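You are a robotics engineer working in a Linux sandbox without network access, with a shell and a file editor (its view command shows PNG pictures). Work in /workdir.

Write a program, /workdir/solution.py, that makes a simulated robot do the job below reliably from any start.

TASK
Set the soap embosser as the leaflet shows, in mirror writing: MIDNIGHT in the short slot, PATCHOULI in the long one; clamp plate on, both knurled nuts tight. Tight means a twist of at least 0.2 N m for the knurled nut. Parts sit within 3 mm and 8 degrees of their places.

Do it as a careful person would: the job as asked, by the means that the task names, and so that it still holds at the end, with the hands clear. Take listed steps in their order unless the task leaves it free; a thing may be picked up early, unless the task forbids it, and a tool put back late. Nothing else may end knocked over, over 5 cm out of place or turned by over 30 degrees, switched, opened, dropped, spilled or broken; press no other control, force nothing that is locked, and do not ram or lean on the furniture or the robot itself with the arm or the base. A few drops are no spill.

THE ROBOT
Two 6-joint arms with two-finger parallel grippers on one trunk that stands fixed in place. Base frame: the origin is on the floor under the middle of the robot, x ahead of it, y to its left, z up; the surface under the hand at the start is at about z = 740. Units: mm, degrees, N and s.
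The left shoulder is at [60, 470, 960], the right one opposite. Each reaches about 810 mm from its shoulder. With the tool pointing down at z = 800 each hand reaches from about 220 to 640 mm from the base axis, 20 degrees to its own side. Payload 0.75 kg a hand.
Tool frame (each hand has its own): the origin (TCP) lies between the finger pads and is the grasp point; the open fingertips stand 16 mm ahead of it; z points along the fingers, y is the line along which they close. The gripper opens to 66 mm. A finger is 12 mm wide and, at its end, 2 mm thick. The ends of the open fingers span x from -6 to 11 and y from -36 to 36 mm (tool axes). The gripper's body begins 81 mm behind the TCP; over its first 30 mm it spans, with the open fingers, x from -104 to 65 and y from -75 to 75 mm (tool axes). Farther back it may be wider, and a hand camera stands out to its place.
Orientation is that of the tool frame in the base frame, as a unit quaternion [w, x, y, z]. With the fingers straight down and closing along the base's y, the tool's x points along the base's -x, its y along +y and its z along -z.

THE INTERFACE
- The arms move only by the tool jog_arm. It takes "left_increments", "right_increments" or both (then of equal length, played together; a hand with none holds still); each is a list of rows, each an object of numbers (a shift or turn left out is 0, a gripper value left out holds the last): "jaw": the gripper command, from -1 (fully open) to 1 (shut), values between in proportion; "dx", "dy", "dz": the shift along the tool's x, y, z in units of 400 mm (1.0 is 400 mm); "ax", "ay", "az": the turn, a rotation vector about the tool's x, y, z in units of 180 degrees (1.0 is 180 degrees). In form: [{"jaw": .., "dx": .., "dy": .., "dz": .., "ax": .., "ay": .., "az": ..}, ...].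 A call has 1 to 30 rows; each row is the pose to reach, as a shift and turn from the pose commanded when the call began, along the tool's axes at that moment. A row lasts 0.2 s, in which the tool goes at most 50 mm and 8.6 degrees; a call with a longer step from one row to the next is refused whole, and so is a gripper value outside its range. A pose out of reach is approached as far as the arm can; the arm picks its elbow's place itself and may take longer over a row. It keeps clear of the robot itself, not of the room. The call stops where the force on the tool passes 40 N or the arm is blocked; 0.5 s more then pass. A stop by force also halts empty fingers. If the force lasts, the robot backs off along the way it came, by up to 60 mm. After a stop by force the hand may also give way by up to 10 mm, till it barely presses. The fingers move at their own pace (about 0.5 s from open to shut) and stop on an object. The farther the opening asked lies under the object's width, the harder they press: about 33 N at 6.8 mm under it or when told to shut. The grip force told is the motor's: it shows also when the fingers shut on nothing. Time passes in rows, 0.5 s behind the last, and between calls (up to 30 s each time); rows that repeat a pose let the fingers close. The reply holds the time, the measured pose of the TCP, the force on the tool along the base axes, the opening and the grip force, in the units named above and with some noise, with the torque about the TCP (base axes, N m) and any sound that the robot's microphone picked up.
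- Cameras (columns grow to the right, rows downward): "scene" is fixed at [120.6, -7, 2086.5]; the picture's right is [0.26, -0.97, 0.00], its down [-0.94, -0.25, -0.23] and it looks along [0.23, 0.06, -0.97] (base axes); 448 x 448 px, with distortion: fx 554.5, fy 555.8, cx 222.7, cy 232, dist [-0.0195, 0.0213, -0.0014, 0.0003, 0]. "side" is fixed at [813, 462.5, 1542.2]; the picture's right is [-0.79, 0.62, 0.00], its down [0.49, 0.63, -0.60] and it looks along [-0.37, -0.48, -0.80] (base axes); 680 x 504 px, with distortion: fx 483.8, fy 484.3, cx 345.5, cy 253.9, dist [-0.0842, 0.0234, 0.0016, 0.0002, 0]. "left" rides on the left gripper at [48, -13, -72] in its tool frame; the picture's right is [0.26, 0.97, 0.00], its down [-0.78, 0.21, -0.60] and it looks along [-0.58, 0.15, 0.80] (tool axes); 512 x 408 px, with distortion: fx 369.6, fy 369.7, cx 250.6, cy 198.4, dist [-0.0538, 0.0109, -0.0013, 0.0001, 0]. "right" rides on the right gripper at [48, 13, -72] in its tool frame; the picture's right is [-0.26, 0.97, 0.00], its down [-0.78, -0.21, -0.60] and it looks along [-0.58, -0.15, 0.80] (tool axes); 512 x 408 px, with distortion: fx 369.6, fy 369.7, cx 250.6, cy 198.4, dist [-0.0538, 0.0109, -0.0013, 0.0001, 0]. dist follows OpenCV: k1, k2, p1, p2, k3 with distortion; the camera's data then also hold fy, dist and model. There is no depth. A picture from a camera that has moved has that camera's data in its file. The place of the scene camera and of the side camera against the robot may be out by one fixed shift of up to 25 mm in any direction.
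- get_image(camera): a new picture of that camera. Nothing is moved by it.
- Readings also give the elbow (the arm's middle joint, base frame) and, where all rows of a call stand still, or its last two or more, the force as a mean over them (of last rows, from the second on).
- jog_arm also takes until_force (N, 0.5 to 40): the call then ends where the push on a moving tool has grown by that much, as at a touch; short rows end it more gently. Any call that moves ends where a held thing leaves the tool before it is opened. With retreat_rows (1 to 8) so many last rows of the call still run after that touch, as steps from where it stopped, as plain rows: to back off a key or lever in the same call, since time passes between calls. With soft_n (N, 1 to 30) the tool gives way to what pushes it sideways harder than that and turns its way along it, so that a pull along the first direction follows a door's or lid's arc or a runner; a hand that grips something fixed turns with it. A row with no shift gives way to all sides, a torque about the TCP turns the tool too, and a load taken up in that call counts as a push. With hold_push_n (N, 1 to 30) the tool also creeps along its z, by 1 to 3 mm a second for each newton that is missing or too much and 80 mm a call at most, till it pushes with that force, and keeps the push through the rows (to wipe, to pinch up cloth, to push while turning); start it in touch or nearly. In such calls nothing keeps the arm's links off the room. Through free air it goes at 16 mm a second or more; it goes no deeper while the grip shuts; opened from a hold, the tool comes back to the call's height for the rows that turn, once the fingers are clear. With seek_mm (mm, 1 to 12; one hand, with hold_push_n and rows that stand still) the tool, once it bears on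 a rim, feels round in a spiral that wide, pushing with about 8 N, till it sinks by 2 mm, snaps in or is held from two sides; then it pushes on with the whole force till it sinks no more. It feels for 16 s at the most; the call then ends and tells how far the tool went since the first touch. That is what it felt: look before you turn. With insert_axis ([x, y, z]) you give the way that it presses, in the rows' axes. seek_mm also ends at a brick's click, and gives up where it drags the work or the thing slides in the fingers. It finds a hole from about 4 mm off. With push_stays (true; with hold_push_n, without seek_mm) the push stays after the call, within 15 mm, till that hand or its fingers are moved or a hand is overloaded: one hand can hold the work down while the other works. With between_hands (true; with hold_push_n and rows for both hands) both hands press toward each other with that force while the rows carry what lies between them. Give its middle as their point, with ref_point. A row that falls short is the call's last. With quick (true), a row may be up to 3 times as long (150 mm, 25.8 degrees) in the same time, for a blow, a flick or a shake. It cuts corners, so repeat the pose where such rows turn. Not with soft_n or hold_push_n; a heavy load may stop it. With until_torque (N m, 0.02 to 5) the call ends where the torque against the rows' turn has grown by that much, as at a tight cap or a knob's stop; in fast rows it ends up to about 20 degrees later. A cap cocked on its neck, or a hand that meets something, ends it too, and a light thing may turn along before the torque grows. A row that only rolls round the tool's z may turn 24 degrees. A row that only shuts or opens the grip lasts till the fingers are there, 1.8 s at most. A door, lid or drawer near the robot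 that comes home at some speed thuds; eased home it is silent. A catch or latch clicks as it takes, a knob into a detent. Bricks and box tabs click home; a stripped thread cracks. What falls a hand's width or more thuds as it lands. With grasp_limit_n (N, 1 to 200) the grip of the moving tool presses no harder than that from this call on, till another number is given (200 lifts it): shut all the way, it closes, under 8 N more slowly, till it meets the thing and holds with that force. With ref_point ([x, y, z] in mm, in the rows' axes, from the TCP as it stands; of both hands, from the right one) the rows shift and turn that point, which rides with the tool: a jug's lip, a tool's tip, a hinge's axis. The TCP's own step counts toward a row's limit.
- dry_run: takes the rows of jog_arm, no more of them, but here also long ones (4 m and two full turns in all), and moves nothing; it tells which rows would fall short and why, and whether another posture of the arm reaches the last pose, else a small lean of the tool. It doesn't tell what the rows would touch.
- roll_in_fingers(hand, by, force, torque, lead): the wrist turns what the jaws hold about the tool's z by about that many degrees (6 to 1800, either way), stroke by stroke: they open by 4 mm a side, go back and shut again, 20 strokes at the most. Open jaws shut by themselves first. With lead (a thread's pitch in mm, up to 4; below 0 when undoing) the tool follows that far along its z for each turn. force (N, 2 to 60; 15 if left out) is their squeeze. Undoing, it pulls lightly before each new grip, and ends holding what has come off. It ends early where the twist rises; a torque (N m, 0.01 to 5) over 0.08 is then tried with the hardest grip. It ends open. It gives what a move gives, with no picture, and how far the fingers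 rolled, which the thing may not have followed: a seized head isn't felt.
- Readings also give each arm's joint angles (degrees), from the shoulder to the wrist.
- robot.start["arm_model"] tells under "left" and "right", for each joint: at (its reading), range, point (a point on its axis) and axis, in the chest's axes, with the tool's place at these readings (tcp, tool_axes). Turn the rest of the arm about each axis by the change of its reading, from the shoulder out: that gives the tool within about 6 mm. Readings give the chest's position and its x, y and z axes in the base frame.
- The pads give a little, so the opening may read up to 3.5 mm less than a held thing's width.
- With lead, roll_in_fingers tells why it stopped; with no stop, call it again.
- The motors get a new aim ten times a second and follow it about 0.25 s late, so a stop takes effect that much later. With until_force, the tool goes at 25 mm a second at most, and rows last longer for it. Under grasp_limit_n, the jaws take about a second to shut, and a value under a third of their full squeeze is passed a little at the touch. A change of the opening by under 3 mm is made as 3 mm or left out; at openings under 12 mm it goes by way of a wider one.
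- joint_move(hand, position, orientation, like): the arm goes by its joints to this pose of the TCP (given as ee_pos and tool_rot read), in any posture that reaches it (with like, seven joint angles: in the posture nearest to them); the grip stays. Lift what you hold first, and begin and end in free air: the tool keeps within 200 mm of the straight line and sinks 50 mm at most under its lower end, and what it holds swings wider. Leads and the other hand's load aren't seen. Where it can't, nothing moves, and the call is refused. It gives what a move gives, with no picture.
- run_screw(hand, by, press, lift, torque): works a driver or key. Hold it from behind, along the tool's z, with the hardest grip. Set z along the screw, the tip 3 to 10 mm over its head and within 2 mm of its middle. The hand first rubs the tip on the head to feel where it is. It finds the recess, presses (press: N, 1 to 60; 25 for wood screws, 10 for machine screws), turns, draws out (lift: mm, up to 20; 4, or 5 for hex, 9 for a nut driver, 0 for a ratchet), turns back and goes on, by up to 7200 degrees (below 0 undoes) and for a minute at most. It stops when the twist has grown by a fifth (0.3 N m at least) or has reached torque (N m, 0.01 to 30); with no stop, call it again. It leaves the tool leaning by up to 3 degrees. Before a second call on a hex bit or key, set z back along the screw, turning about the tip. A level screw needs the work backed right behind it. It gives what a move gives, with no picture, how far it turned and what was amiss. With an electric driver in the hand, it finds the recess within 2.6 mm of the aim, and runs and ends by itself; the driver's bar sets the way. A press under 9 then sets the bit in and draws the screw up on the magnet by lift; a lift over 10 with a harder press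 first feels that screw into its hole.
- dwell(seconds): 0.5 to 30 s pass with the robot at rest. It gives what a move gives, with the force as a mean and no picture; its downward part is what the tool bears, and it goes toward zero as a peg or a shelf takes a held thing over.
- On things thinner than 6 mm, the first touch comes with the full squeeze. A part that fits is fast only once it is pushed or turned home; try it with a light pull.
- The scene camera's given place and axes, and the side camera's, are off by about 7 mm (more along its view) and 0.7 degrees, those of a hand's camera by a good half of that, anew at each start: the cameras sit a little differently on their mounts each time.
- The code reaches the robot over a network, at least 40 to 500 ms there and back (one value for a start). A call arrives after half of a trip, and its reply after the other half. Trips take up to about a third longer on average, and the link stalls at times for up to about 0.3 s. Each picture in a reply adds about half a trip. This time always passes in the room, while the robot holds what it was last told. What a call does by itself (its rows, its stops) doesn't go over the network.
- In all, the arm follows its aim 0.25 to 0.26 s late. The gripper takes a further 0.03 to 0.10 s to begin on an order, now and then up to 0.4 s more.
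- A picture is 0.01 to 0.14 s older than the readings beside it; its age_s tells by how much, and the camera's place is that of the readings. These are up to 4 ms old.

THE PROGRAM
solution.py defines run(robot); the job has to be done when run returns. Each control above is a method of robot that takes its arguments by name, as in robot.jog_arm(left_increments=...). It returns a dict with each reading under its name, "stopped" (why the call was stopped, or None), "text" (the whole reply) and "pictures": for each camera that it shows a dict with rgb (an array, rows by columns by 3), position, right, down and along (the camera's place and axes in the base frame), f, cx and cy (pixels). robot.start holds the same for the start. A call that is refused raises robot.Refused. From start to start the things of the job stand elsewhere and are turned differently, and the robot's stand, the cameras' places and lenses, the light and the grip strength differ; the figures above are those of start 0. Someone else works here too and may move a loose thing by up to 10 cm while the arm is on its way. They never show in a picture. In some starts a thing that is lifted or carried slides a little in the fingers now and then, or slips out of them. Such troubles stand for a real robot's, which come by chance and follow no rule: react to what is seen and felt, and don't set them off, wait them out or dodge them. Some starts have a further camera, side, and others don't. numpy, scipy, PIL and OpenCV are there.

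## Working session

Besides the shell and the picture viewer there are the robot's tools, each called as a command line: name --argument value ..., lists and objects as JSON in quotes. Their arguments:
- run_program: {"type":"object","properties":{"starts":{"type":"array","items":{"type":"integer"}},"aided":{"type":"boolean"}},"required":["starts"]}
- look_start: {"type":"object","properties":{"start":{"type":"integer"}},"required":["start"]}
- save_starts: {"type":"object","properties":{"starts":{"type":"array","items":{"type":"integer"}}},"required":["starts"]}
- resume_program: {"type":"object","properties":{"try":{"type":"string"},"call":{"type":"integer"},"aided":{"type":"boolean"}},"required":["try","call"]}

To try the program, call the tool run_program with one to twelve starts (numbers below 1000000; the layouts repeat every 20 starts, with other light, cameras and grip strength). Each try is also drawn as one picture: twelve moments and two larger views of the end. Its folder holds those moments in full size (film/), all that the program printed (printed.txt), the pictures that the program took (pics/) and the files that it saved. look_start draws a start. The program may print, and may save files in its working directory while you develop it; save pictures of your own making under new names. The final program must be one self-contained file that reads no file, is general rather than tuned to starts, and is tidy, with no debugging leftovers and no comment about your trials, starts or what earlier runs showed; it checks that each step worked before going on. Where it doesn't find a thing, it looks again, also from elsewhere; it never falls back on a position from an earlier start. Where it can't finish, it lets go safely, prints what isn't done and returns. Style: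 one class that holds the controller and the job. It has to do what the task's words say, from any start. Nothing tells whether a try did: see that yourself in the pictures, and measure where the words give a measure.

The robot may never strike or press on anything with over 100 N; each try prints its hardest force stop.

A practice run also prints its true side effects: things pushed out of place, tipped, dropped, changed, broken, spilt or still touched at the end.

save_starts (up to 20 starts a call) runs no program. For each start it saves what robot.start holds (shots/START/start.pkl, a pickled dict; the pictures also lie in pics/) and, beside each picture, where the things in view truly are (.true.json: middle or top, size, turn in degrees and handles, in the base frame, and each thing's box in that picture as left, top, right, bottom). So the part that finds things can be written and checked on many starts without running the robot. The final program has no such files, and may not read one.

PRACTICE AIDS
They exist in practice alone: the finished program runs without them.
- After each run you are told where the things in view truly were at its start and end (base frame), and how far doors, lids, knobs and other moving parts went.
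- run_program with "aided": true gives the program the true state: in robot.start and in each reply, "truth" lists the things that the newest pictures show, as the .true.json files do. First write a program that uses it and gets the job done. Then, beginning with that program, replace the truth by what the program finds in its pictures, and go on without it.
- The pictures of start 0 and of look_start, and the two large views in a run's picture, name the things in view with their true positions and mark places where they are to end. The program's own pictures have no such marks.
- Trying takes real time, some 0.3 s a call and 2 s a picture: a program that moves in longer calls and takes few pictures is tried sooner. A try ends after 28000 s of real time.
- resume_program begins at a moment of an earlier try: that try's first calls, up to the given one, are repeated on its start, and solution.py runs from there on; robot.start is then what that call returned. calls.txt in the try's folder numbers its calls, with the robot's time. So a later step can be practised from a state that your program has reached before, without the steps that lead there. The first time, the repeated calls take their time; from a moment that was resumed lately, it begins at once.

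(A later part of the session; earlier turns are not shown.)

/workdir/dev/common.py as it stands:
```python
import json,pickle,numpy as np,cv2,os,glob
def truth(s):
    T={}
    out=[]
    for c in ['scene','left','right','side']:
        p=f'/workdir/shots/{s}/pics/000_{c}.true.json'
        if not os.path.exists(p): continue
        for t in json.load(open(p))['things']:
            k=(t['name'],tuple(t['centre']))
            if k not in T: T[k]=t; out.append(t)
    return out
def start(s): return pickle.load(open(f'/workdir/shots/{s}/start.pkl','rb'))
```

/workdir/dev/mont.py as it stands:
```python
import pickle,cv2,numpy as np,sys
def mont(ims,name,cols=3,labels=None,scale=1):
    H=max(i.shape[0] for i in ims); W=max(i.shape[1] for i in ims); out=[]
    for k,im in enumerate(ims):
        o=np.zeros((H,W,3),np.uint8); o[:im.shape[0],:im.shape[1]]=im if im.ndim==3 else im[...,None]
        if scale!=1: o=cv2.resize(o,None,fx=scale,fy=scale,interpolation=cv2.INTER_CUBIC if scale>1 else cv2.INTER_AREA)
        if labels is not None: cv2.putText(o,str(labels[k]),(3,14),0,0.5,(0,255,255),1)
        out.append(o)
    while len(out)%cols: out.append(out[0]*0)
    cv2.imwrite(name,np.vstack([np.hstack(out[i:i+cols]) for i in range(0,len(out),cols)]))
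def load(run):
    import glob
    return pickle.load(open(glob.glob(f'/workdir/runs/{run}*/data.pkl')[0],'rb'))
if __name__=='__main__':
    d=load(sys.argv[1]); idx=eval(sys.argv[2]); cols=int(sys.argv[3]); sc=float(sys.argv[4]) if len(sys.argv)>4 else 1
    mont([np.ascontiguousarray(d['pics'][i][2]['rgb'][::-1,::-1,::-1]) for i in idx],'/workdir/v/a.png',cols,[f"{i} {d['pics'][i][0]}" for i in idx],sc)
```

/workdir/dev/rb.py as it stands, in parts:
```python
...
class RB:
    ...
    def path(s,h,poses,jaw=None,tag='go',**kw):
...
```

```bash
cd /workdir; ls start0/pics shots/0 shots/0/pics runs/003_start15 runs/003_start15/film | head -80; python3 - <<'E'
import sys; sys.path.insert(0,'dev')
from common import *
for s in range(20):
    T=truth(s)
    st=start(s)
    pl=[t for t in T if 'plate' in t['name']][0]
    print(s,list(st['pictures'].keys()),pl['centre'],len(T),' '.join(f"{t['name'].split()[-1]}({t['centre'][0]:.0f},{t['centre'][1]:.0f}{'L' if t['centre'][2]<751 else ''})" for t in T if t is not pl))
print(T[0],T[1])
E
```

```text
runs/003_start15:
calls.txt
data.pkl
film
film.png
pics
printed.txt
solution.py

runs/003_start15/film:
00_0s.png
01_12s.png
02_18s.png
03_33s.png
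04_40s.png
05_51s.png
06_56s.png
07_72s.png
08_77s.png
09_92s.png
10_98s.png
11_105s.png

shots/0:
pics
start.pkl

shots/0/pics:
000_left.json
000_left.png
000_left.true.json
000_right.json
000_right.png
000_right.true.json
000_scene.json
000_scene.png
000_scene.true.json
000_side.json
000_side.png
000_side.true.json

start0/pics:
000_left.json
000_left.png
000_right.json
000_right.png
000_scene.json
000_scene.png
000_side.json
000_side.png
0 ['scene', 'right', 'left', 'side'] [342.0, 56.0, 762.0] 16 block(507,-141) block(541,303) block(270,303) block(425,-196) block(247,-46L) block(494,295) block(563,15L) block(306,-90) block(266,-139) block(257,229L) block(347,-186) block(520,221) block(273,109) block(523,68) block(268,25)
1 ['scene', 'right', 'left', 'side'] [392.0, 106.0, 762.0] 16 block(370,-79) block(315,70L) block(448,173) block(528,-39) block(393,305) block(432,274) block(567,-5) block(382,-45) block(558,95) block(475,259) block(402,-194) block(346,354) block(592,220) block(337,-11) block(337,-151)
2 ['scene', 'right', 'left', 'side'] [342.0, 156.0, 762.0] 16 block(554,130L) block(299,319) block(519,339) block(451,-87) block(431,308) block(267,207) block(336,427) block(329,3) block(325,-106) block(544,168L) block(509,40) block(543,188L) block(346,328) block(542,-13) block(266,41)
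3 ['scene', 'right', 'left', 'side'] [392.0, 106.0, 762.0] 16 block(363,-112) block(318,41) block(537,304) block(394,-167) block(302,368L) block(363,363) block(570,80) block(488,-151) block(508,-70) block(533,341) block(534,-108) block(605,180L) block(299,224L) block(445,76) block(606,-75L)
4 ['scene', 'right', 'left', 'side'] [342.0, -44.0, 762.0] 16 block(465,-194) block(550,147L) block(264,114) block(543,-69) block(518,58) block(456,101) block(245,-23L) block(339,-303) block(475,-345L) block(562,195L) block(489,-229) block(285,38) block(444,235) block(266,-189) block(559,-316L)
5 ['scene', 'right', 'left', 'side'] [342.0, 6.0, 762.0] 16 block(452,-168) block(519,-16) block(567,-115L) block(364,-306L) block(269,225) block(265,89) block(326,245) block(295,148) block(519,17) block(558,169L) block(497,-286) block(516,89) block(360,158) block(500,-187) block(303,-155)
6 ['scene', 'right', 'left', 'side'] [342.0, 106.0, 762.0] 16 block(245,-104L) block(250,340L) block(516,278) block(285,72) block(394,282) block(387,341) block(341,379) block(346,273) block(512,139) block(537,390) block(379,-207L) block(432,285) block(538,356) block(264,-148) block(420,-154)
7 ['scene', 'right', 'left', 'side'] [342.0, 6.0, 762.0] 16 block(512,-64) block(519,121) block(268,122) block(264,26L) block(393,236) block(512,45) block(540,-175) block(322,-221) block(541,-112) block(558,274L) block(387,-229) block(385,161) block(477,242) block(260,-31L) block(435,-189)
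8 ['scene', 'right', 'left', 'side'] [342.0, 56.0, 762.0] 16 block(432,-242L) block(256,301L) block(265,167) block(328,-200) block(268,242) block(547,119L) block(507,-68) block(266,-178) block(324,-102) block(553,163L) block(257,98L) block(368,231) block(476,248) block(255,-39L) block(388,-254L)
9 ['scene', 'right', 'left', 'side'] [442.0, 56.0, 762.0] 16 block(616,-28) block(396,202) block(552,209) block(413,-183) block(365,-71L) block(581,311) block(656,265L) block(443,223) block(504,-207) block(421,300) block(364,-160) block(398,249) block(493,261) block(638,103) block(452,-234)
10 ['scene', 'right', 'left', 'side'] [342.0, 6.0, 762.0] 16 block(348,-194) block(474,211) block(396,27) block(541,-251) block(331,160) block(257,250L) block(536,136) block(514,101) block(541,-114) block(537,205) block(442,-205) block(347,261) block(539,-18) block(446,-287) block(287,-223)
11 ['scene', 'right', 'left', 'side'] [442.0, 56.0, 762.0] 16 block(356,-153L) block(394,240) block(607,272) block(642,113L) block(429,254) block(482,258) block(611,166) block(363,161) block(620,-104) block(597,200) block(614,73) block(437,213) block(416,321) block(620,41) block(439,-128)
12 ['scene', 'right', 'left', 'side'] [392.0, 6.0, 762.0] 16 block(467,-191) block(560,134) block(298,-36L) block(349,-137) block(401,-141) block(432,167) block(565,-27) block(561,-183) block(303,-56L) block(492,171) block(455,-149) block(314,188) block(594,211) block(606,-60L) block(572,26)
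13 ['scene', 'right', 'left', 'side'] [392.0, 6.0, 762.0] 16 block(562,-193) block(387,283) block(590,166) block(566,-16) block(315,101) block(540,208) block(594,211) block(315,-215) block(466,-265) block(377,197) block(580,-296L) block(563,36) block(345,280) block(296,0L) block(550,-226)
14 ['scene', 'right', 'left', 'side'] [342.0, 6.0, 762.0] 16 block(541,-153) block(550,-32L) block(266,-62) block(473,-141) block(520,260) block(248,160L) block(258,136L) block(399,-138) block(314,-216) block(296,255) block(344,-265) block(323,145) block(397,20) block(546,-235L) block(564,-108L)
15 ['scene', 'right', 'left', 'side'] [342.0, 156.0, 762.0] 16 block(301,-84) block(410,307) block(286,365) block(476,-112) block(298,297) block(252,240L) block(540,430) block(475,4) block(247,9L) block(363,319) block(563,23L) block(553,86L) block(515,121) block(508,222) block(355,-83)
16 ['scene', 'right', 'left', 'side'] [342.0, 156.0, 762.0] 16 block(522,38) block(248,165L) block(519,242) block(505,-110) block(546,310) block(268,333) block(466,342) block(497,-80) block(265,39) block(354,430) block(538,-2) block(540,146) block(246,283L) block(255,117L) block(323,-8)
17 ['scene', 'right', 'left', 'side'] [392.0, 106.0, 762.0] 16 block(562,26) block(446,-8) block(593,84) block(567,-187) block(373,382) block(335,358) block(588,243) block(317,122) block(528,-90) block(446,269) block(430,-193) block(594,194) block(367,260) block(317,-145) block(593,-80)
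18 ['scene', 'right', 'left', 'side'] [392.0, 6.0, 762.0] 16 block(446,-23) block(593,171) block(606,218L) block(297,-165L) block(339,261) block(343,194) block(560,-61) block(300,-9L) block(570,24) block(440,151) block(421,-163) block(495,183) block(591,246L) block(563,-110) block(503,-156)
19 ['scene', 'right', 'left', 'side'] [392.0, 56.0, 762.0] 16 block(477,-188) block(319,210) block(506,236) block(535,-243L) block(450,272) block(381,231) block(600,129L) block(557,62) block(403,-209) block(592,223) block(299,-71L) block(535,205) block(592,309) block(338,53) block(592,-44)
{'name': 'clamp plate', 'centre': [392.0, 56.0, 762.0], 'size': [232.0, 60.0, 4.0], 'yaw': -90.0, 'tilt': 0, 'foot_top_z': [760.0, 764.0], 'box': [195, 256, 288, 330]} {'name': 'letter m block', 'centre': [477.0, -188.0, 762.0], 'size': [14.0, 19.0, 29.0], 'yaw': 143.0, 'tilt': 0, 'foot_top_z': [748.0, 777.0], 'box': [304, 203, 313, 212]}
```

View /workdir/start0/pics/000_side.png

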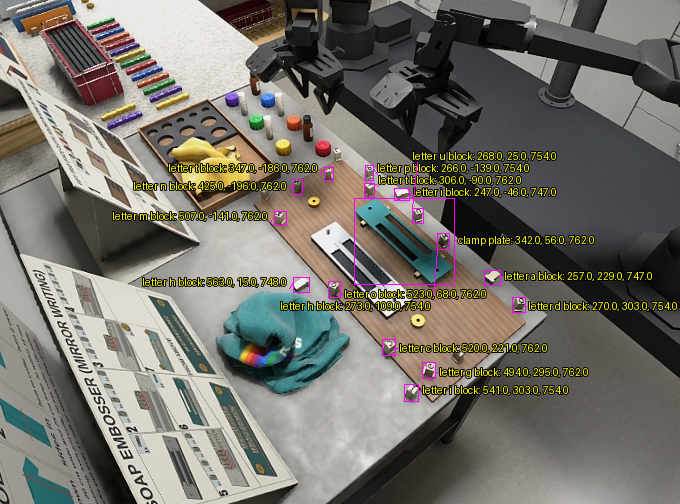

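View /workdir/start0/pics/000_left.png

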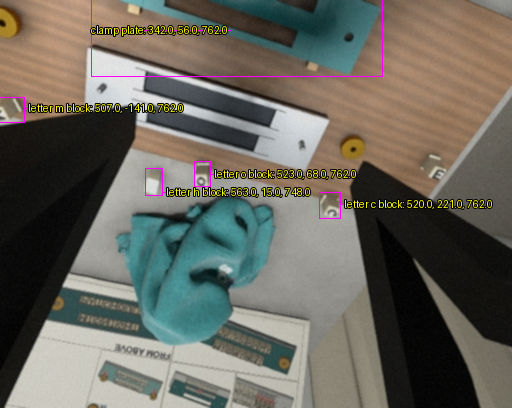

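```bash
cd /workdir; python3 - <<'E'
import sys; sys.path.insert(0,'dev')
from mont import *
d=load('003_start15')
print([(i,p[0],p[1]) for i,p in enumerate(d['pics'])])
E
python3 dev/mont.py 003_start15 "[8,10,12,14,16,18,20,22,24,26,28,30]" 4 0.9
```

```text
[(0, 'leaf', 'left'), (1, 'leaf', 'left'), (2, 'leaf', 'left'), (3, 'leaf', 'left'), (4, 'frame', 'left'), (5, 'frame', 'left'), (6, 'frame', 'left'), (7, 'frame', 'left'), (8, 'frame', 'left'), (9, 'frame', 'left'), (10, 'frame', 'left'), (11, 'frame', 'left'), (12, 'frame', 'left'), (13, 'frame', 'left'), (14, 'frame', 'left'), (15, 'frame', 'left'), (16, 'frame', 'left'), (17, 'frame', 'left'), (18, 'frame', 'left'), (19, 'frame', 'left'), (20, 'frame', 'left'), (21, 'frame', 'left'), (22, 'frame', 'left'), (23, 'plate', 'left'), (24, 'plate', 'left'), (25, 'plate', 'left'), (26, 'plate', 'left'), (27, 'plate', 'left'), (28, 'block', 'left'), (29, 'block', 'left'), (30, 'block', 'left'), (31, 'block', 'left'), (32, 'block', 'left'), (33, 'jaw', 'left'), (34, 'jaw', 'left'), (35, 'jaw', 'left'), (36, 'jaw', 'left'), (37, 'jaw', 'left'), (38, 'jaw', 'left'), (39, '', 'side')]
```

View /workdir/v/a.png

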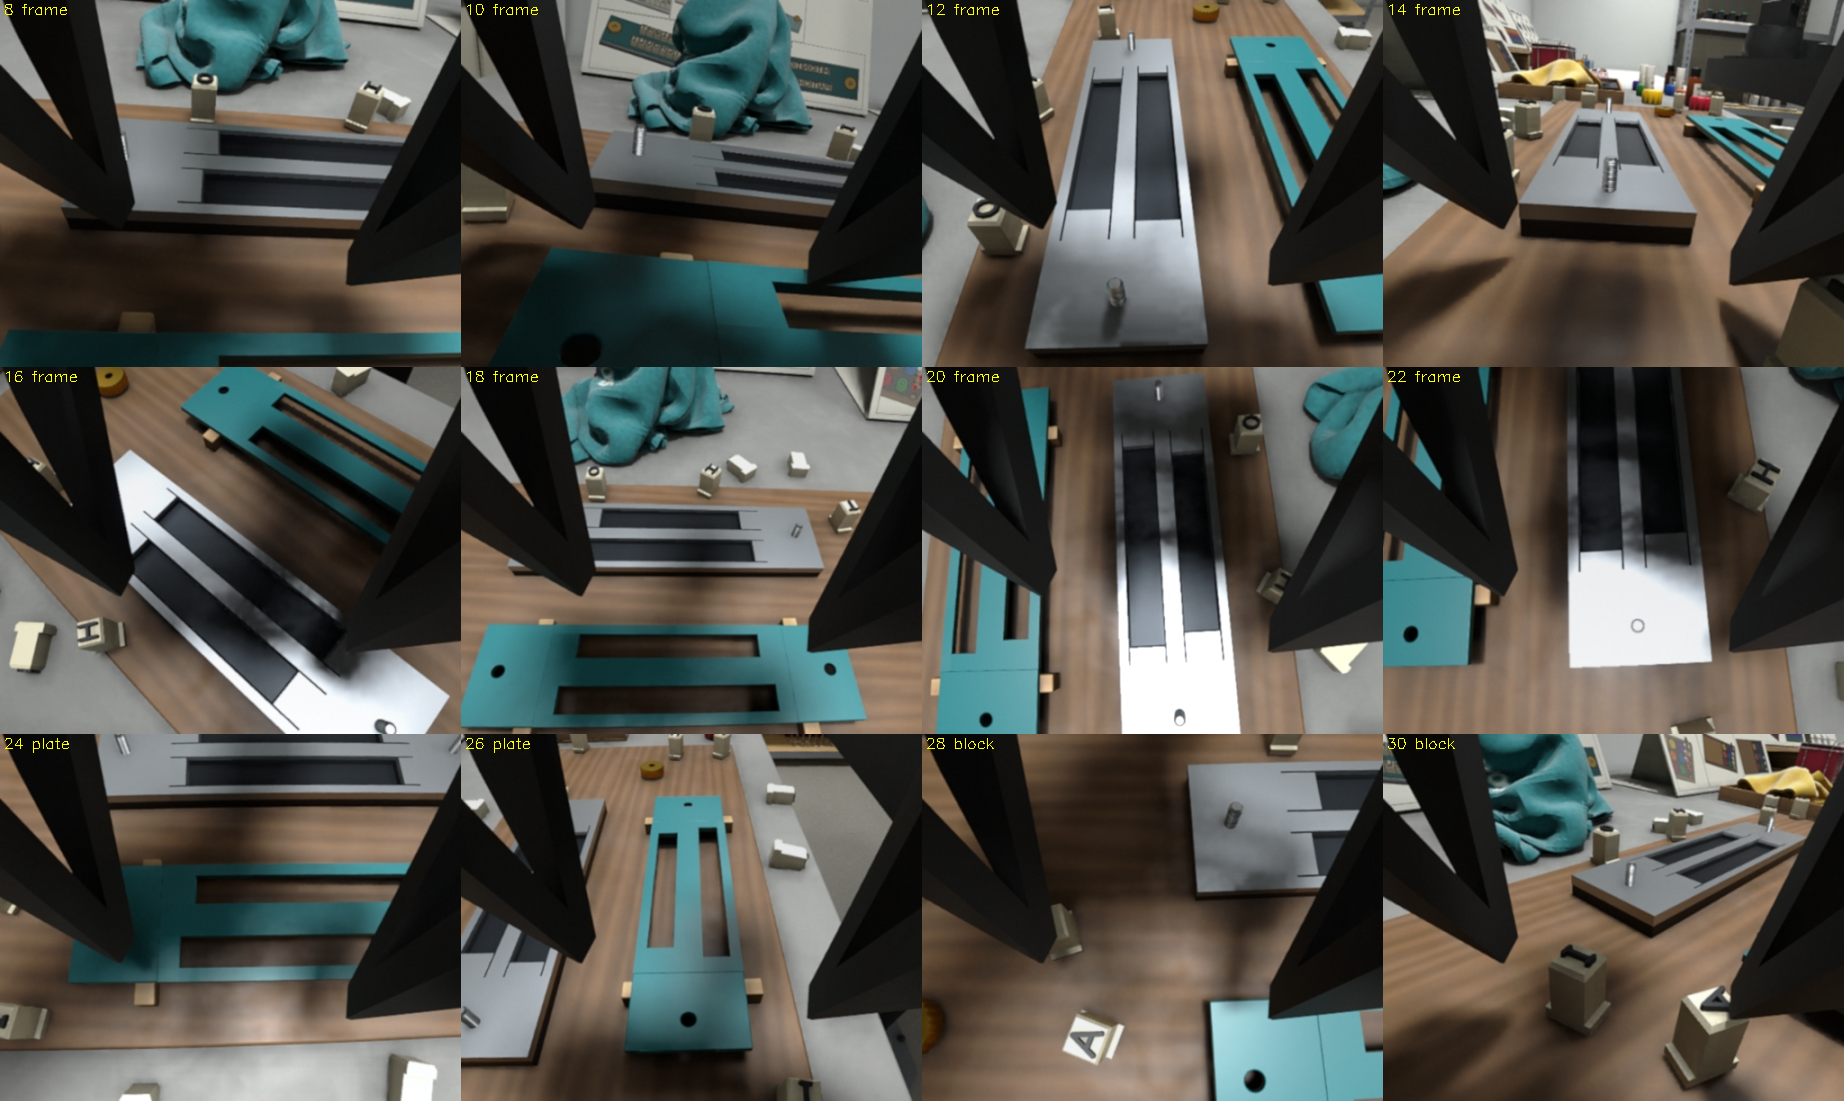

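```bash
cd /workdir; python3 - <<'E'
import sys; sys.path.insert(0,'dev')
from common import *; from mont import *; from geo import *
ims=[]
for s in (0,4,9,15):
    st=start(s); ims.append(np.ascontiguousarray(st['pictures']['side']['rgb'][...,::-1]))
mont(ims,'v/a.png',2,[0,4,9,15],1.2)
for s in (0,4,9,15,7,12): 
    st=start(s); print(s,st['chest position'],st['left_ee_pos'],st['right_ee_pos'],{k:v for k,v in st['pictures']['scene'].items() if k!='rgb'})
print(st['arm_model']['left']); print(st.keys())
E
```

```text
0 [0.2, 0.2, 959.9] [344.0, 81.0, 1025.0] [380.4, -170.7, 978.2] {'position': array([ 120.6,   -7. , 2086.5]), 'right': array([ 0.259 , -0.9659,  0.    ]), 'down': array([-0.9389, -0.2518, -0.2345]), 'along': array([ 0.2265,  0.0607, -0.9721]), 'f': 554.5, 'cx': 222.7, 'cy': 232.0, 'fy': 555.8, 'dist': array([-0.0195,  0.0213, -0.0014,  0.0003,  0.    ]), 'model': 'radial', 'age_s': 0.044}
4 [-0.2, -0.1, 959.9] [280.2, 72.9, 1075.0] [346.0, -233.8, 1058.3] {'position': array([ 182.4,  -97.6, 2089.7]), 'right': array([ 0.1457, -0.9893,  0.    ]), 'down': array([-0.9723, -0.1432, -0.1848]), 'along': array([ 0.1828,  0.0269, -0.9828]), 'f': 581.1, 'cx': 222.7, 'cy': 232.0, 'fy': 582.4, 'dist': array([-0.0195,  0.0213, -0.0014,  0.0003,  0.    ]), 'model': 'radial', 'age_s': 0.023}
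9 [-0.1, -0.1, 960.0] [437.9, 281.2, 1020.0] [330.7, -122.4, 1018.0] {'position': array([ 467.2, -184.5, 1734.8]), 'right': array([ 0.9838, -0.1792,  0.    ]), 'down': array([-0.1744, -0.9574, -0.23  ]), 'along': array([ 0.0412,  0.2262, -0.9732]), 'f': 374.3, 'cx': 222.7, 'cy': 232.0, 'fy': 375.1, 'dist': array([-0.0195,  0.0213, -0.0014,  0.0003,  0.    ]), 'model': 'radial', 'age_s': 0.126}
15 [-0.1, -0.1, 960.1] [269.8, 107.0, 1069.3] [332.5, -118.0, 1019.2] {'position': array([ 235.7,  179.3, 2077.6]), 'right': array([-0.3121, -0.95  ,  0.    ]), 'down': array([-0.9355,  0.3073, -0.1743]), 'along': array([ 0.1656, -0.0544, -0.9847]), 'f': 595.1, 'cx': 222.7, 'cy': 232.0, 'fy': 596.4, 'dist': array([-0.0195,  0.0213, -0.0014,  0.0003,  0.    ]), 'model': 'radial', 'age_s': 0.124}
7 [-0.1, 0.1, 959.9] [278.6, 76.3, 1057.3] [361.5, -208.4, 990.8] {'position': array([ 227.9,   -9.9, 1743.7]), 'right': array([-0.0065, -1.    ,  0.    ]), 'down': array([-0.985 ,  0.0064, -0.1726]), 'along': array([ 0.1726, -0.0011, -0.985 ]), 'f': 398.5, 'cx': 222.7, 'cy': 232.0, 'fy': 399.3, 'dist': array([-0.0195,  0.0213, -0.0014,  0.0003,  0.    ]), 'model': 'radial', 'age_s': 0.054}
12 [-0.0, 0.1, 960.1] [384.3, 163.5, 980.9] [363.4, -205.5, 1012.2] {'position': array([ 315.8,  -16. , 1784.6]), 'right': array([ 0.5457, -0.838 ,  0.    ]), 'down': array([-0.8294, -0.5401, -0.1424]), 'along': array([ 0.1193,  0.0777, -0.9898]), 'f': 383.4, 'cx': 222.7, 'cy': 232.0, 'fy': 384.3, 'dist': array([-0.0195,  0.0213, -0.0014,  0.0003,  0.    ]), 'model': 'radial', 'age_s': 0.043}
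{'at': [43.38, 18.89, 0.0, 79.51, 0.04, 82.83, 43.08], 'range': [[-175.0, 175.0], [-104.0, 70.0], [0.0, 0.0], [2.0, 178.0], [-175.0, 175.0], [-105.0, 126.0], [-175.0, 175.0]], 'point': [[60.0, 470.0, -48.0], [60.0, 470.0, 0.0], [60.0, 470.0, 0.0], [171.6, 364.6, 264.6], [315.4, 228.7, 235.3], [387.3, 160.8, 220.7], [385.6, 162.2, 116.0]], 'axis': [[0.0, 0.0, -1.0], [0.6868, 0.7268, 0.0], [0.0, 0.0, 0.0], [0.6868, 0.7268, 0.0], [-0.719, 0.6794, 0.1462], [0.6867, 0.7269, -0.0007], [0.0162, -0.0143, 0.9998]], 'slides': [False, False, False, False, False, False, False], 'tcp': [384.1, 163.6, 21.0], 'tool_axes': [[-0.9999, 0.0043, 0.0154], [0.0045, 0.9999, 0.0142], [-0.0154, 0.0143, -0.9998]]}
dict_keys(['stopped', 'text', 't', 'left_ee_pos', 'left_tool_rot', 'left_contact_force', 'left_wrist_torque', 'left_opening', 'left_grasp_force', 'left_joint angles', 'left_elbow', 'right_ee_pos', 'right_tool_rot', 'right_contact_force', 'right_wrist_torque', 'right_opening', 'right_grasp_force', 'right_joint angles', 'right_elbow', 'chest position', 'chest axes', 'pictures', 'arm_model'])
```

View /workdir/v/a.png

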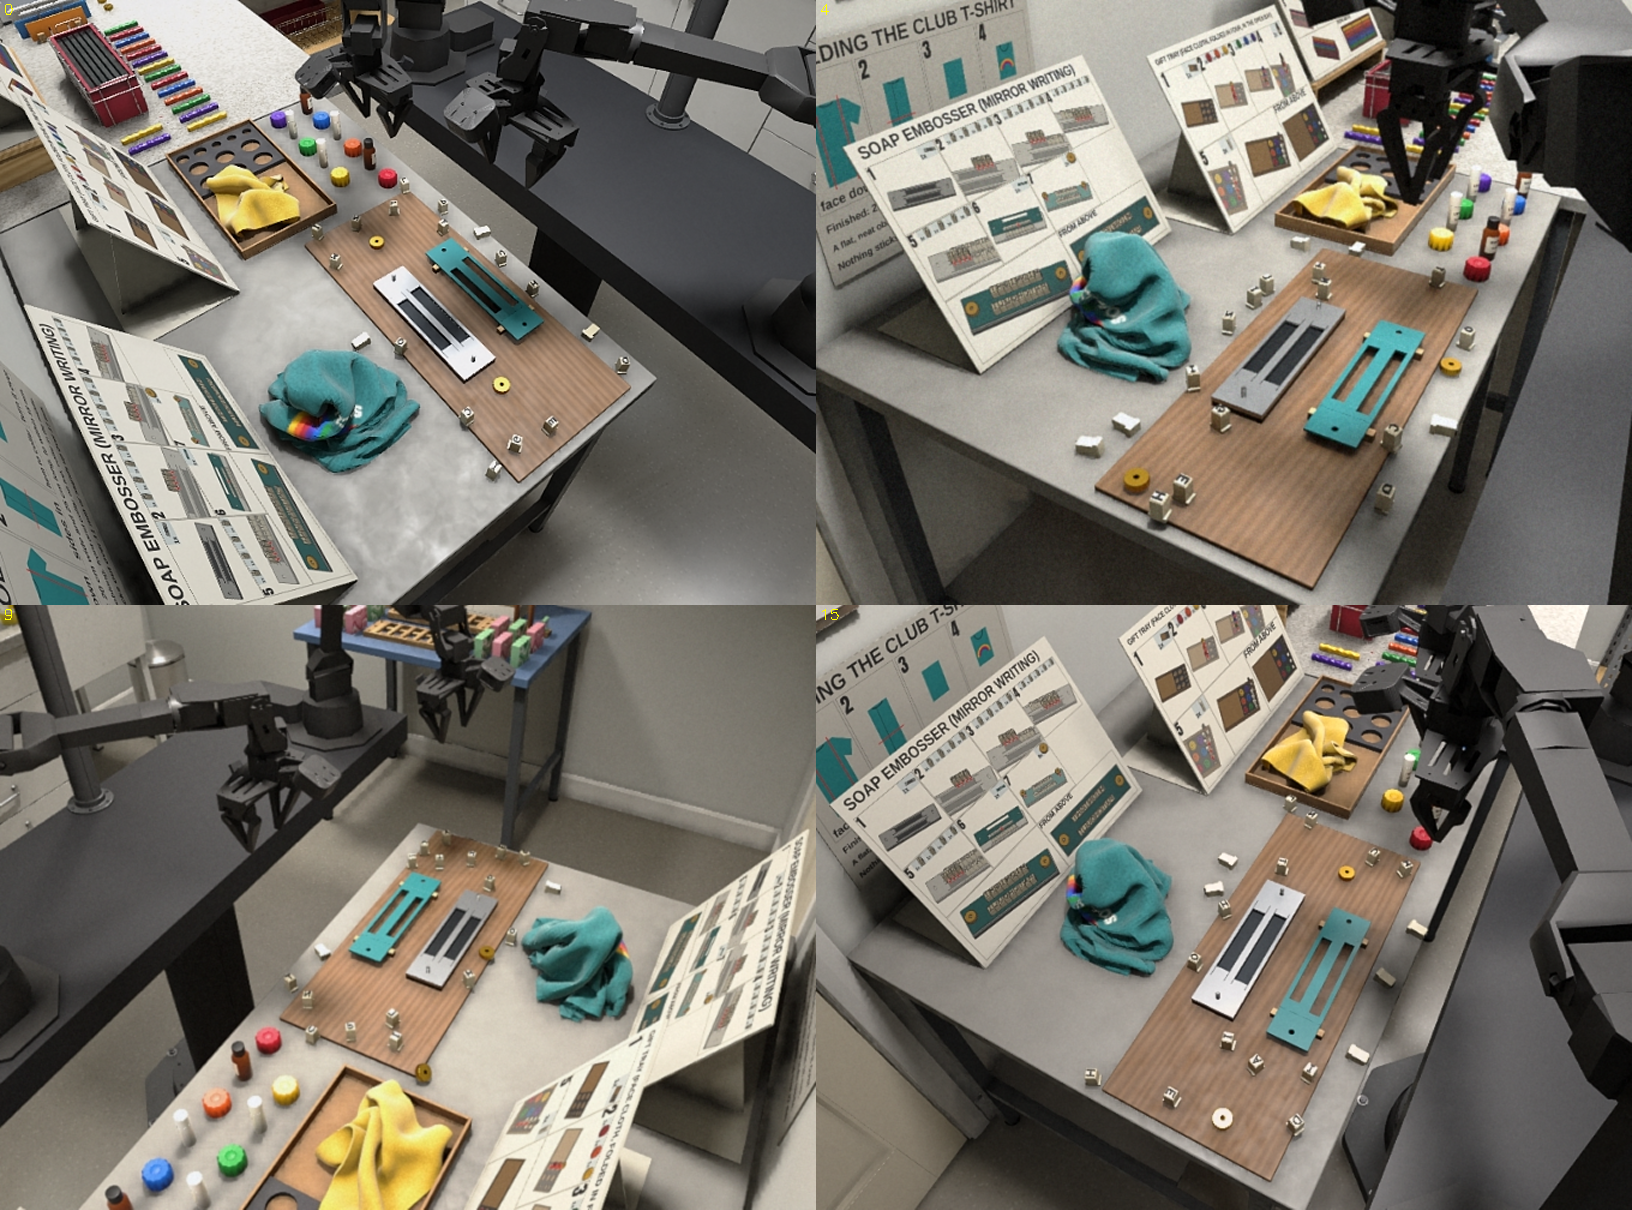

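```bash
cd /workdir; sed -n 1,80p solution.py; python3 - <<'E'
import sys; sys.path.insert(0,'dev')
from mont import *; from geo import *
np.set_printoptions(precision=2,suppress=True,linewidth=220)
d=load('004_start15'); L=d['log']; print(len(L))
pc=None
for i,(tag,r,c) in list(enumerate(L))[-75:]:
    if 'left_ee_pos' not in r: continue
    q=ik('left',np.array(r['left_ee_pos']),q2R(r['left_tool_rot'])); qc=ik('left',*c['left'])
    if pc is not None: print(i,tag,r['t'],'dcmd',qc-pc,'e',q-qc,'dp',np.array(r['left_ee_pos'])-c['left'][0])
    pc=qc
E
```

```text
import sys,os,time
sys.path.insert(0,'/workdir/dev')
from rb import *
def run(robot):
    b=RB(robot); h='left'
    rng=np.random.default_rng(1)
    b.goj('right',[300,-380,1000],DOWN)
    C=np.array([385,135,765.]); n=0
    while n<70:
        R=toolR(rng.uniform(-170,120),rng.uniform(-40,20))@Rx(rng.uniform(-20,20)); p=lookpose(h,C+rng.uniform(-1,1,3)*[30,60,0],R,rng.uniform(190,300))
        q=ik(h,p,R)
        if q is None or p[2]<860 or p[0]<290 or q[2]<25 or q[4]<25 or abs(q[5])>160 or (q>HI-5).any(): continue
        b.goj(h,p,R,hold=1); b.snap(h,'cal'); n+=1
    R=toolR(-60,-20); p=lookpose(h,C,R,230); q0=ik(h,p,R); b.goj(h,p,R,hold=1)
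    for j in range(6):
        for s in (1,-1):
            dq=np.zeros(6); dq[j]=4*s
            b.path(h,[fk(h,q0+dq*0.5),fk(h,q0+dq)]+[fk(h,q0+dq)]*2+[fk(h,q0+dq*0.5),fk(h,q0)],tag=f'back{j}{s}'); b.snap(h,f'back{j}{s}')
    for j in range(6):
        for a in (1,2,2.3,2.6,2.3,2,1.7,1.4,1.1,.8,.5,0,-.5,-1,0):
            dq=np.zeros(6); dq[j]=a
            b.path(h,[fk(h,q0+dq)],tag=f'step{j}')
    b.path(h,[fk(h,q0+1),fk(h,q0+2)])
    for i in range(8): b.rec('dwell',robot.dwell(seconds=1))
    b.save()
185
111 step1 309.1 dcmd [ 0.  -0.3 -0.   0.   0.   0. ] e [-0.21  1.2  -0.15  0.35 -0.02 -0.03] dp [-0.16  0.73 -8.34]
112 step1 309.9 dcmd [ 0.  -0.5  0.   0.  -0.  -0. ] e [-0.22  1.47 -0.16  0.41  0.45 -0.13] dp [-1.42  1.94 -9.71]
113 step1 310.7 dcmd [ 0.  -0.5 -0.  -0.   0.  -0. ] e [-0.19  1.26 -0.14  0.36  0.28 -0.15] dp [-0.95  1.33 -8.5 ]
114 step1 311.5 dcmd [ 0.  -0.5  0.   0.  -0.   0. ] e [-0.19  1.32 -0.2   0.37  0.41 -0.11] dp [-1.06  1.39 -8.58]
115 step1 312.4 dcmd [0. 1. 0. 0. 0. 0.] e [-0.21  0.25 -0.15  0.39  0.18 -0.12] dp [-0.02  0.24 -1.11]
116 step2 313.2 dcmd [-0.  0.  1. -0. -0.  0.] e [-0.19  0.23 -0.95  0.26  0.29 -0.08] dp [ 2.68 -2.37  2.11]
117 step2 314.0 dcmd [ 0.  0.  1.  0.  0. -0.] e [-0.21  0.2  -0.86  0.23  0.24 -0.08] dp [ 2.71 -2.03  1.95]
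118 step2 314.8 dcmd [-0.   0.   0.3 -0.   0.  -0. ] e [-0.18  0.22 -0.62  0.28  0.14 -0.04] dp [ 1.82 -1.6   0.72]
119 step2 315.6 dcmd [ 0.   0.   0.3 -0.  -0.  -0. ] e [-0.19  0.2  -0.56  0.34  0.03 -0.1 ] dp [ 1.74 -1.78  0.49]
120 step2 316.4 dcmd [ 0.   0.  -0.3  0.   0.   0. ] e [-0.22  0.23 -0.29  0.41  0.25 -0.15] dp [ 0.32 -0.2  -0.38]
121 step2 317.2 dcmd [ 0.   0.  -0.3  0.  -0.   0. ] e [-0.14  0.24 -0.01  0.26  0.08 -0.04] dp [-0.29  0.47 -1.65]
122 step2 318.0 dcmd [-0.   0.  -0.3 -0.   0.  -0. ] e [-0.14  0.24  0.29  0.26  0.08 -0.04] dp [-1.29  1.63 -2.73]
123 step2 318.8 dcmd [ 0.   0.  -0.3  0.  -0.   0. ] e [-0.16  0.2   0.21  0.28  0.25 -0.08] dp [-1.29  1.79 -1.92]
124 step2 319.6 dcmd [ 0.  -0.  -0.3 -0.   0.  -0. ] e [-0.23  0.15  0.54  0.37 -0.14 -0.1 ] dp [-1.39  2.14 -3.32]
125 step2 320.4 dcmd [ 0.  -0.  -0.3  0.   0.   0. ] e [-0.21  0.19  0.27  0.3   0.17 -0.09] dp [-1.08  2.   -2.23]
126 step2 321.3 dcmd [ 0.   0.  -0.3  0.  -0.   0. ] e [-0.2   0.27  0.36  0.26  0.17 -0.12] dp [-1.37  2.44 -3.14]
127 step2 322.1 dcmd [ 0.   0.  -0.5  0.   0.   0. ] e [-0.17  0.26  0.51  0.37  0.14 -0.12] dp [-2.22  2.54 -3.71]
128 step2 322.9 dcmd [-0.   0.  -0.5 -0.  -0.  -0. ] e [-0.17  0.25  0.08  0.3   0.49 -0.09] dp [-1.35  1.93 -1.61]
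129 step2 323.8 dcmd [ 0.   0.  -0.5  0.   0.   0. ] e [-0.17  0.3  -0.05  0.21  0.48 -0.14] dp [-0.67  1.61 -1.53]
130 step2 324.6 dcmd [ 0. -0.  1.  0.  0.  0.] e [-0.17  0.24 -0.71  0.21  0.19 -0.12] dp [ 2.08 -1.66  1.09]
131 step3 325.4 dcmd [-0. -0.  0.  1.  0. -0.] e [-0.16  0.21 -0.57 -0.16  0.12 -0.1 ] dp [ 2.76 -0.53  0.77]
132 step3 326.2 dcmd [ 0.  0. -0.  1.  0.  0.] e [-0.19  0.2  -0.3  -0.04 -0.06 -0.16] dp [ 2.13 -0.08 -0.41]
133 step3 327.0 dcmd [ 0.   0.   0.   0.3  0.  -0. ] e [-0.16  0.23 -0.35  0.09  0.06 -0.04] dp [ 1.53 -0.41 -0.28]
134 step3 327.9 dcmd [ 0.   0.   0.   0.3  0.  -0. ] e [-0.16  0.25 -0.35 -0.06  0.11 -0.07] dp [ 1.82  0.07 -0.36]
135 step3 328.7 dcmd [ 0.   0.   0.  -0.3  0.   0. ] e [-0.2   0.32 -0.43  0.44  0.04 -0.13] dp [ 1.03 -1.31 -0.68]
136 step3 329.8 dcmd [ 0.   0.   0.  -0.3  0.   0. ] e [-0.19  0.25 -0.33  0.61  0.05 -0.26] dp [ 0.23 -1.38 -0.61]
137 step3 330.6 dcmd [ 0.   0.   0.  -0.3  0.  -0. ] e [-0.2   0.21 -0.28  0.3   0.01 -0.17] dp [ 1.03 -0.56 -0.54]
138 step3 331.4 dcmd [ 0.   0.   0.  -0.3  0.   0. ] e [-0.17  0.25 -0.33  0.54  0.17 -0.13] dp [ 0.03 -1.03 -0.47]
139 step3 332.2 dcmd [-0.  -0.   0.  -0.3  0.  -0. ] e [-0.17  0.14 -0.17  0.49 -0.12 -0.22] dp [ 0.33 -1.11 -0.62]
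140 step3 333.1 dcmd [ 0.   0.  -0.  -0.3  0.   0. ] e [-0.16  0.23 -0.25  0.27  0.18 -0.29] dp [ 0.43 -0.18 -0.56]
141 step3 333.9 dcmd [ 0.   0.   0.  -0.3  0.  -0. ] e [-0.17  0.26 -0.29  0.53  0.07 -0.29] dp [ 0.12 -1.04 -0.82]
142 step3 334.7 dcmd [ 0.   0.   0.  -0.5  0.   0. ] e [-0.14  0.17 -0.17  0.27 -0.06 -0.23] dp [ 0.58 -0.56 -0.71]
143 step3 335.5 dcmd [ 0.   0.   0.  -0.5  0.  -0. ] e [-0.13  0.27 -0.3   0.68  0.12 -0.38] dp [-0.56 -1.46 -0.83]
144 step3 336.3 dcmd [ 0.   0.   0.  -0.5  0.   0. ] e [-0.17  0.18 -0.19  0.53 -0.02 -0.2 ] dp [-0.   -0.97 -0.75]
145 step3 337.1 dcmd [0. 0. 0. 1. 0. 0.] e [-0.16  0.27 -0.3  -0.21  0.02 -0.24] dp [ 2.18  0.44 -0.81]
146 step4 337.9 dcmd [ 0.  0.  0.  0.  1. -0.] e [-0.17  0.11  0.12  0.25 -0.54 -0.38] dp [ 0.93 -0.53 -1.92]
147 step4 338.7 dcmd [-0. -0.  0. -0.  1. -0.] e [-0.17  0.15  0.03  0.22 -0.25 -0.28] dp [ 0.66  0.01 -1.58]
148 step4 339.6 dcmd [ 0.   0.  -0.   0.   0.3  0. ] e [-0.15  0.24 -0.11  0.23 -0.13 -0.28] dp [ 0.69 -0.32 -1.56]
149 step4 340.4 dcmd [ 0.   0.   0.  -0.   0.3 -0. ] e [-0.11  0.21 -0.05  0.13 -0.4  -0.28] dp [ 1.13 -0.75 -1.86]
150 step4 341.2 dcmd [ 0.   0.   0.   0.  -0.3  0. ] e [-0.1   0.16  0.01  0.13 -0.12 -0.27] dp [ 0.29  0.08 -1.36]
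151 step4 342.0 dcmd [-0.  -0.   0.  -0.  -0.3 -0. ] e [-0.12  0.23 -0.1   0.17 -0.04 -0.23] dp [ 0.46 -0.09 -1.38]
152 step4 342.8 dcmd [ 0.   0.  -0.   0.  -0.3  0. ] e [-0.12  0.23 -0.1   0.17  0.26 -0.23] dp [-0.18  0.65 -0.99]
153 step4 343.6 dcmd [ 0.   0.   0.  -0.  -0.3  0. ] e [-0.16  0.17  0.01  0.17  0.24 -0.36] dp [-0.22  1.18 -1.01]
154 step4 344.4 dcmd [ 0.   0.   0.   0.  -0.3 -0. ] e [-0.13  0.14  0.04  0.18  0.16 -0.26] dp [-0.36  0.92 -1.04]
155 step4 345.2 dcmd [ 0.   0.   0.  -0.  -0.3  0. ] e [-0.17  0.29 -0.15  0.2   0.26 -0.3 ] dp [ 0.1   0.66 -1.27]
156 step4 346.0 dcmd [ 0.   0.   0.  -0.  -0.3 -0. ] e [-0.13  0.15  0.02  0.19  0.16 -0.34] dp [-0.34  0.8  -1.01]
157 step4 346.8 dcmd [ 0.   0.   0.   0.  -0.5  0. ] e [-0.16  0.14  0.05  0.26  0.12 -0.31] dp [-0.32  0.84 -1.11]
158 step4 347.6 dcmd [ 0.   0.   0.   0.  -0.5 -0. ] e [-0.12  0.19 -0.03  0.18  0.06 -0.29] dp [ 0.01  0.39 -1.23]
159 step4 348.4 dcmd [ 0.   0.   0.  -0.  -0.5  0. ] e [-0.16  0.14  0.05  0.23  0.02 -0.32] dp [-0.07  0.64 -1.27]
160 step4 349.3 dcmd [0. 0. 0. 0. 1. 0.] e [-0.16  0.17 -0.02  0.28 -0.48 -0.34] dp [ 1.08 -0.96 -1.81]
161 step5 350.1 dcmd [0. 0. 0. 0. 0. 1.] e [-0.11  0.23 -0.09  0.09 -0.05 -0.39] dp [ 0.58  0.04 -1.41]
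162 step5 350.9 dcmd [0. 0. 0. 0. 0. 1.] e [-0.16  0.13  0.05  0.19 -0.18 -0.52] dp [ 0.48  0.24 -1.41]
163 step5 351.7 dcmd [0.  0.  0.  0.  0.  0.3] e [-0.15  0.12  0.08  0.2  -0.19 -0.81] dp [ 0.38  0.24 -1.41]
164 step5 352.6 dcmd [ 0.   0.   0.  -0.   0.   0.3] e [-0.21  0.19 -0.01  0.24  0.09 -0.66] dp [ 0.18  0.84 -1.31]
165 step5 353.4 dcmd [ 0.   0.   0.   0.   0.  -0.3] e [-0.11  0.22 -0.06  0.27  0.02 -0.01] dp [-0.12 -0.06 -1.41]
166 step5 354.2 dcmd [ 0.   0.   0.  -0.   0.  -0.3] e [-0.12  0.16  0.02  0.33 -0.06  0.02] dp [-0.32 -0.06 -1.41]
167 step5 355.0 dcmd [ 0.   0.   0.   0.   0.  -0.3] e [-0.12  0.16  0.02  0.33 -0.06  0.32] dp [-0.32 -0.06 -1.41]
168 step5 355.8 dcmd [ 0.   0.   0.   0.   0.  -0.3] e [-0.12  0.14  0.07  0.37 -0.13  0.2 ] dp [-0.42 -0.16 -1.51]
169 step5 356.6 dcmd [ 0.   0.   0.   0.   0.  -0.3] e [-0.15  0.12  0.1   0.2  -0.01 -0.03] dp [-0.12  0.74 -1.31]
170 step5 357.4 dcmd [ 0.   0.   0.   0.   0.  -0.3] e [-0.19  0.17  0.02  0.33  0.08  0.2 ] dp [-0.22  0.64 -1.31]
171 step5 358.2 dcmd [ 0.   0.   0.  -0.   0.  -0.3] e [-0.16  0.18  0.01  0.27  0.08  0.13] dp [-0.22  0.54 -1.31]
172 step5 359.0 dcmd [ 0.   0.   0.   0.   0.  -0.5] e [-0.15  0.2  -0.01  0.29  0.12 -0.15] dp [-0.32  0.54 -1.31]
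173 step5 359.8 dcmd [ 0.   0.   0.   0.   0.  -0.5] e [-0.15  0.2  -0.01  0.29  0.12  0.35] dp [-0.32  0.54 -1.31]
174 step5 360.6 dcmd [ 0.   0.   0.   0.   0.  -0.5] e [-0.16  0.17  0.02  0.28  0.06  0.17] dp [-0.22  0.54 -1.31]
175 step5 361.4 dcmd [0. 0. 0. 0. 0. 1.] e [-0.16  0.14  0.07  0.18 -0.01 -0.55] dp [ 0.08  0.74 -1.31]
176 go 362.5 dcmd [2. 2. 2. 2. 2. 2.] e [-0.32 -0.36 -0.41 -0.02 -0.11 -0.43] dp [ 3.69 -0.8   3.76]
177 dwell 364.1 dcmd [0. 0. 0. 0. 0. 0.] e [-0.31 -0.26 -0.34 -0.03 -0.   -0.36] dp [ 3.09 -0.2   2.96]
178 dwell 365.8 dcmd [0. 0. 0. 0. 0. 0.] e [-0.3  -0.29 -0.23 -0.03 -0.08 -0.36] dp [ 2.89 -0.    2.66]
179 dwell 367.3 dcmd [0. 0. 0. 0. 0. 0.] e [-0.31 -0.24 -0.25  0.01 -0.01 -0.37] dp [2.69 0.1  2.46]
180 dwell 368.9 dcmd [0. 0. 0. 0. 0. 0.] e [-0.23 -0.2  -0.29 -0.06  0.04 -0.28] dp [ 2.49 -0.1   2.46]
181 dwell 370.5 dcmd [0. 0. 0. 0. 0. 0.] e [-0.23 -0.22 -0.24 -0.06  0.01 -0.28] dp [ 2.39 -0.    2.36]
182 dwell 372.1 dcmd [0. 0. 0. 0. 0. 0.] e [-0.21 -0.23 -0.18 -0.06 -0.04 -0.26] dp [ 2.19 -0.    2.16]
183 dwell 373.7 dcmd [0. 0. 0. 0. 0. 0.] e [-0.22 -0.16 -0.25 -0.02  0.06 -0.28] dp [ 2.09 -0.    2.06]
184 dwell 375.3 dcmd [0. 0. 0. 0. 0. 0.] e [-0.27 -0.12 -0.29  0.11  0.12 -0.35] dp [ 1.99 -0.    1.96]
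```

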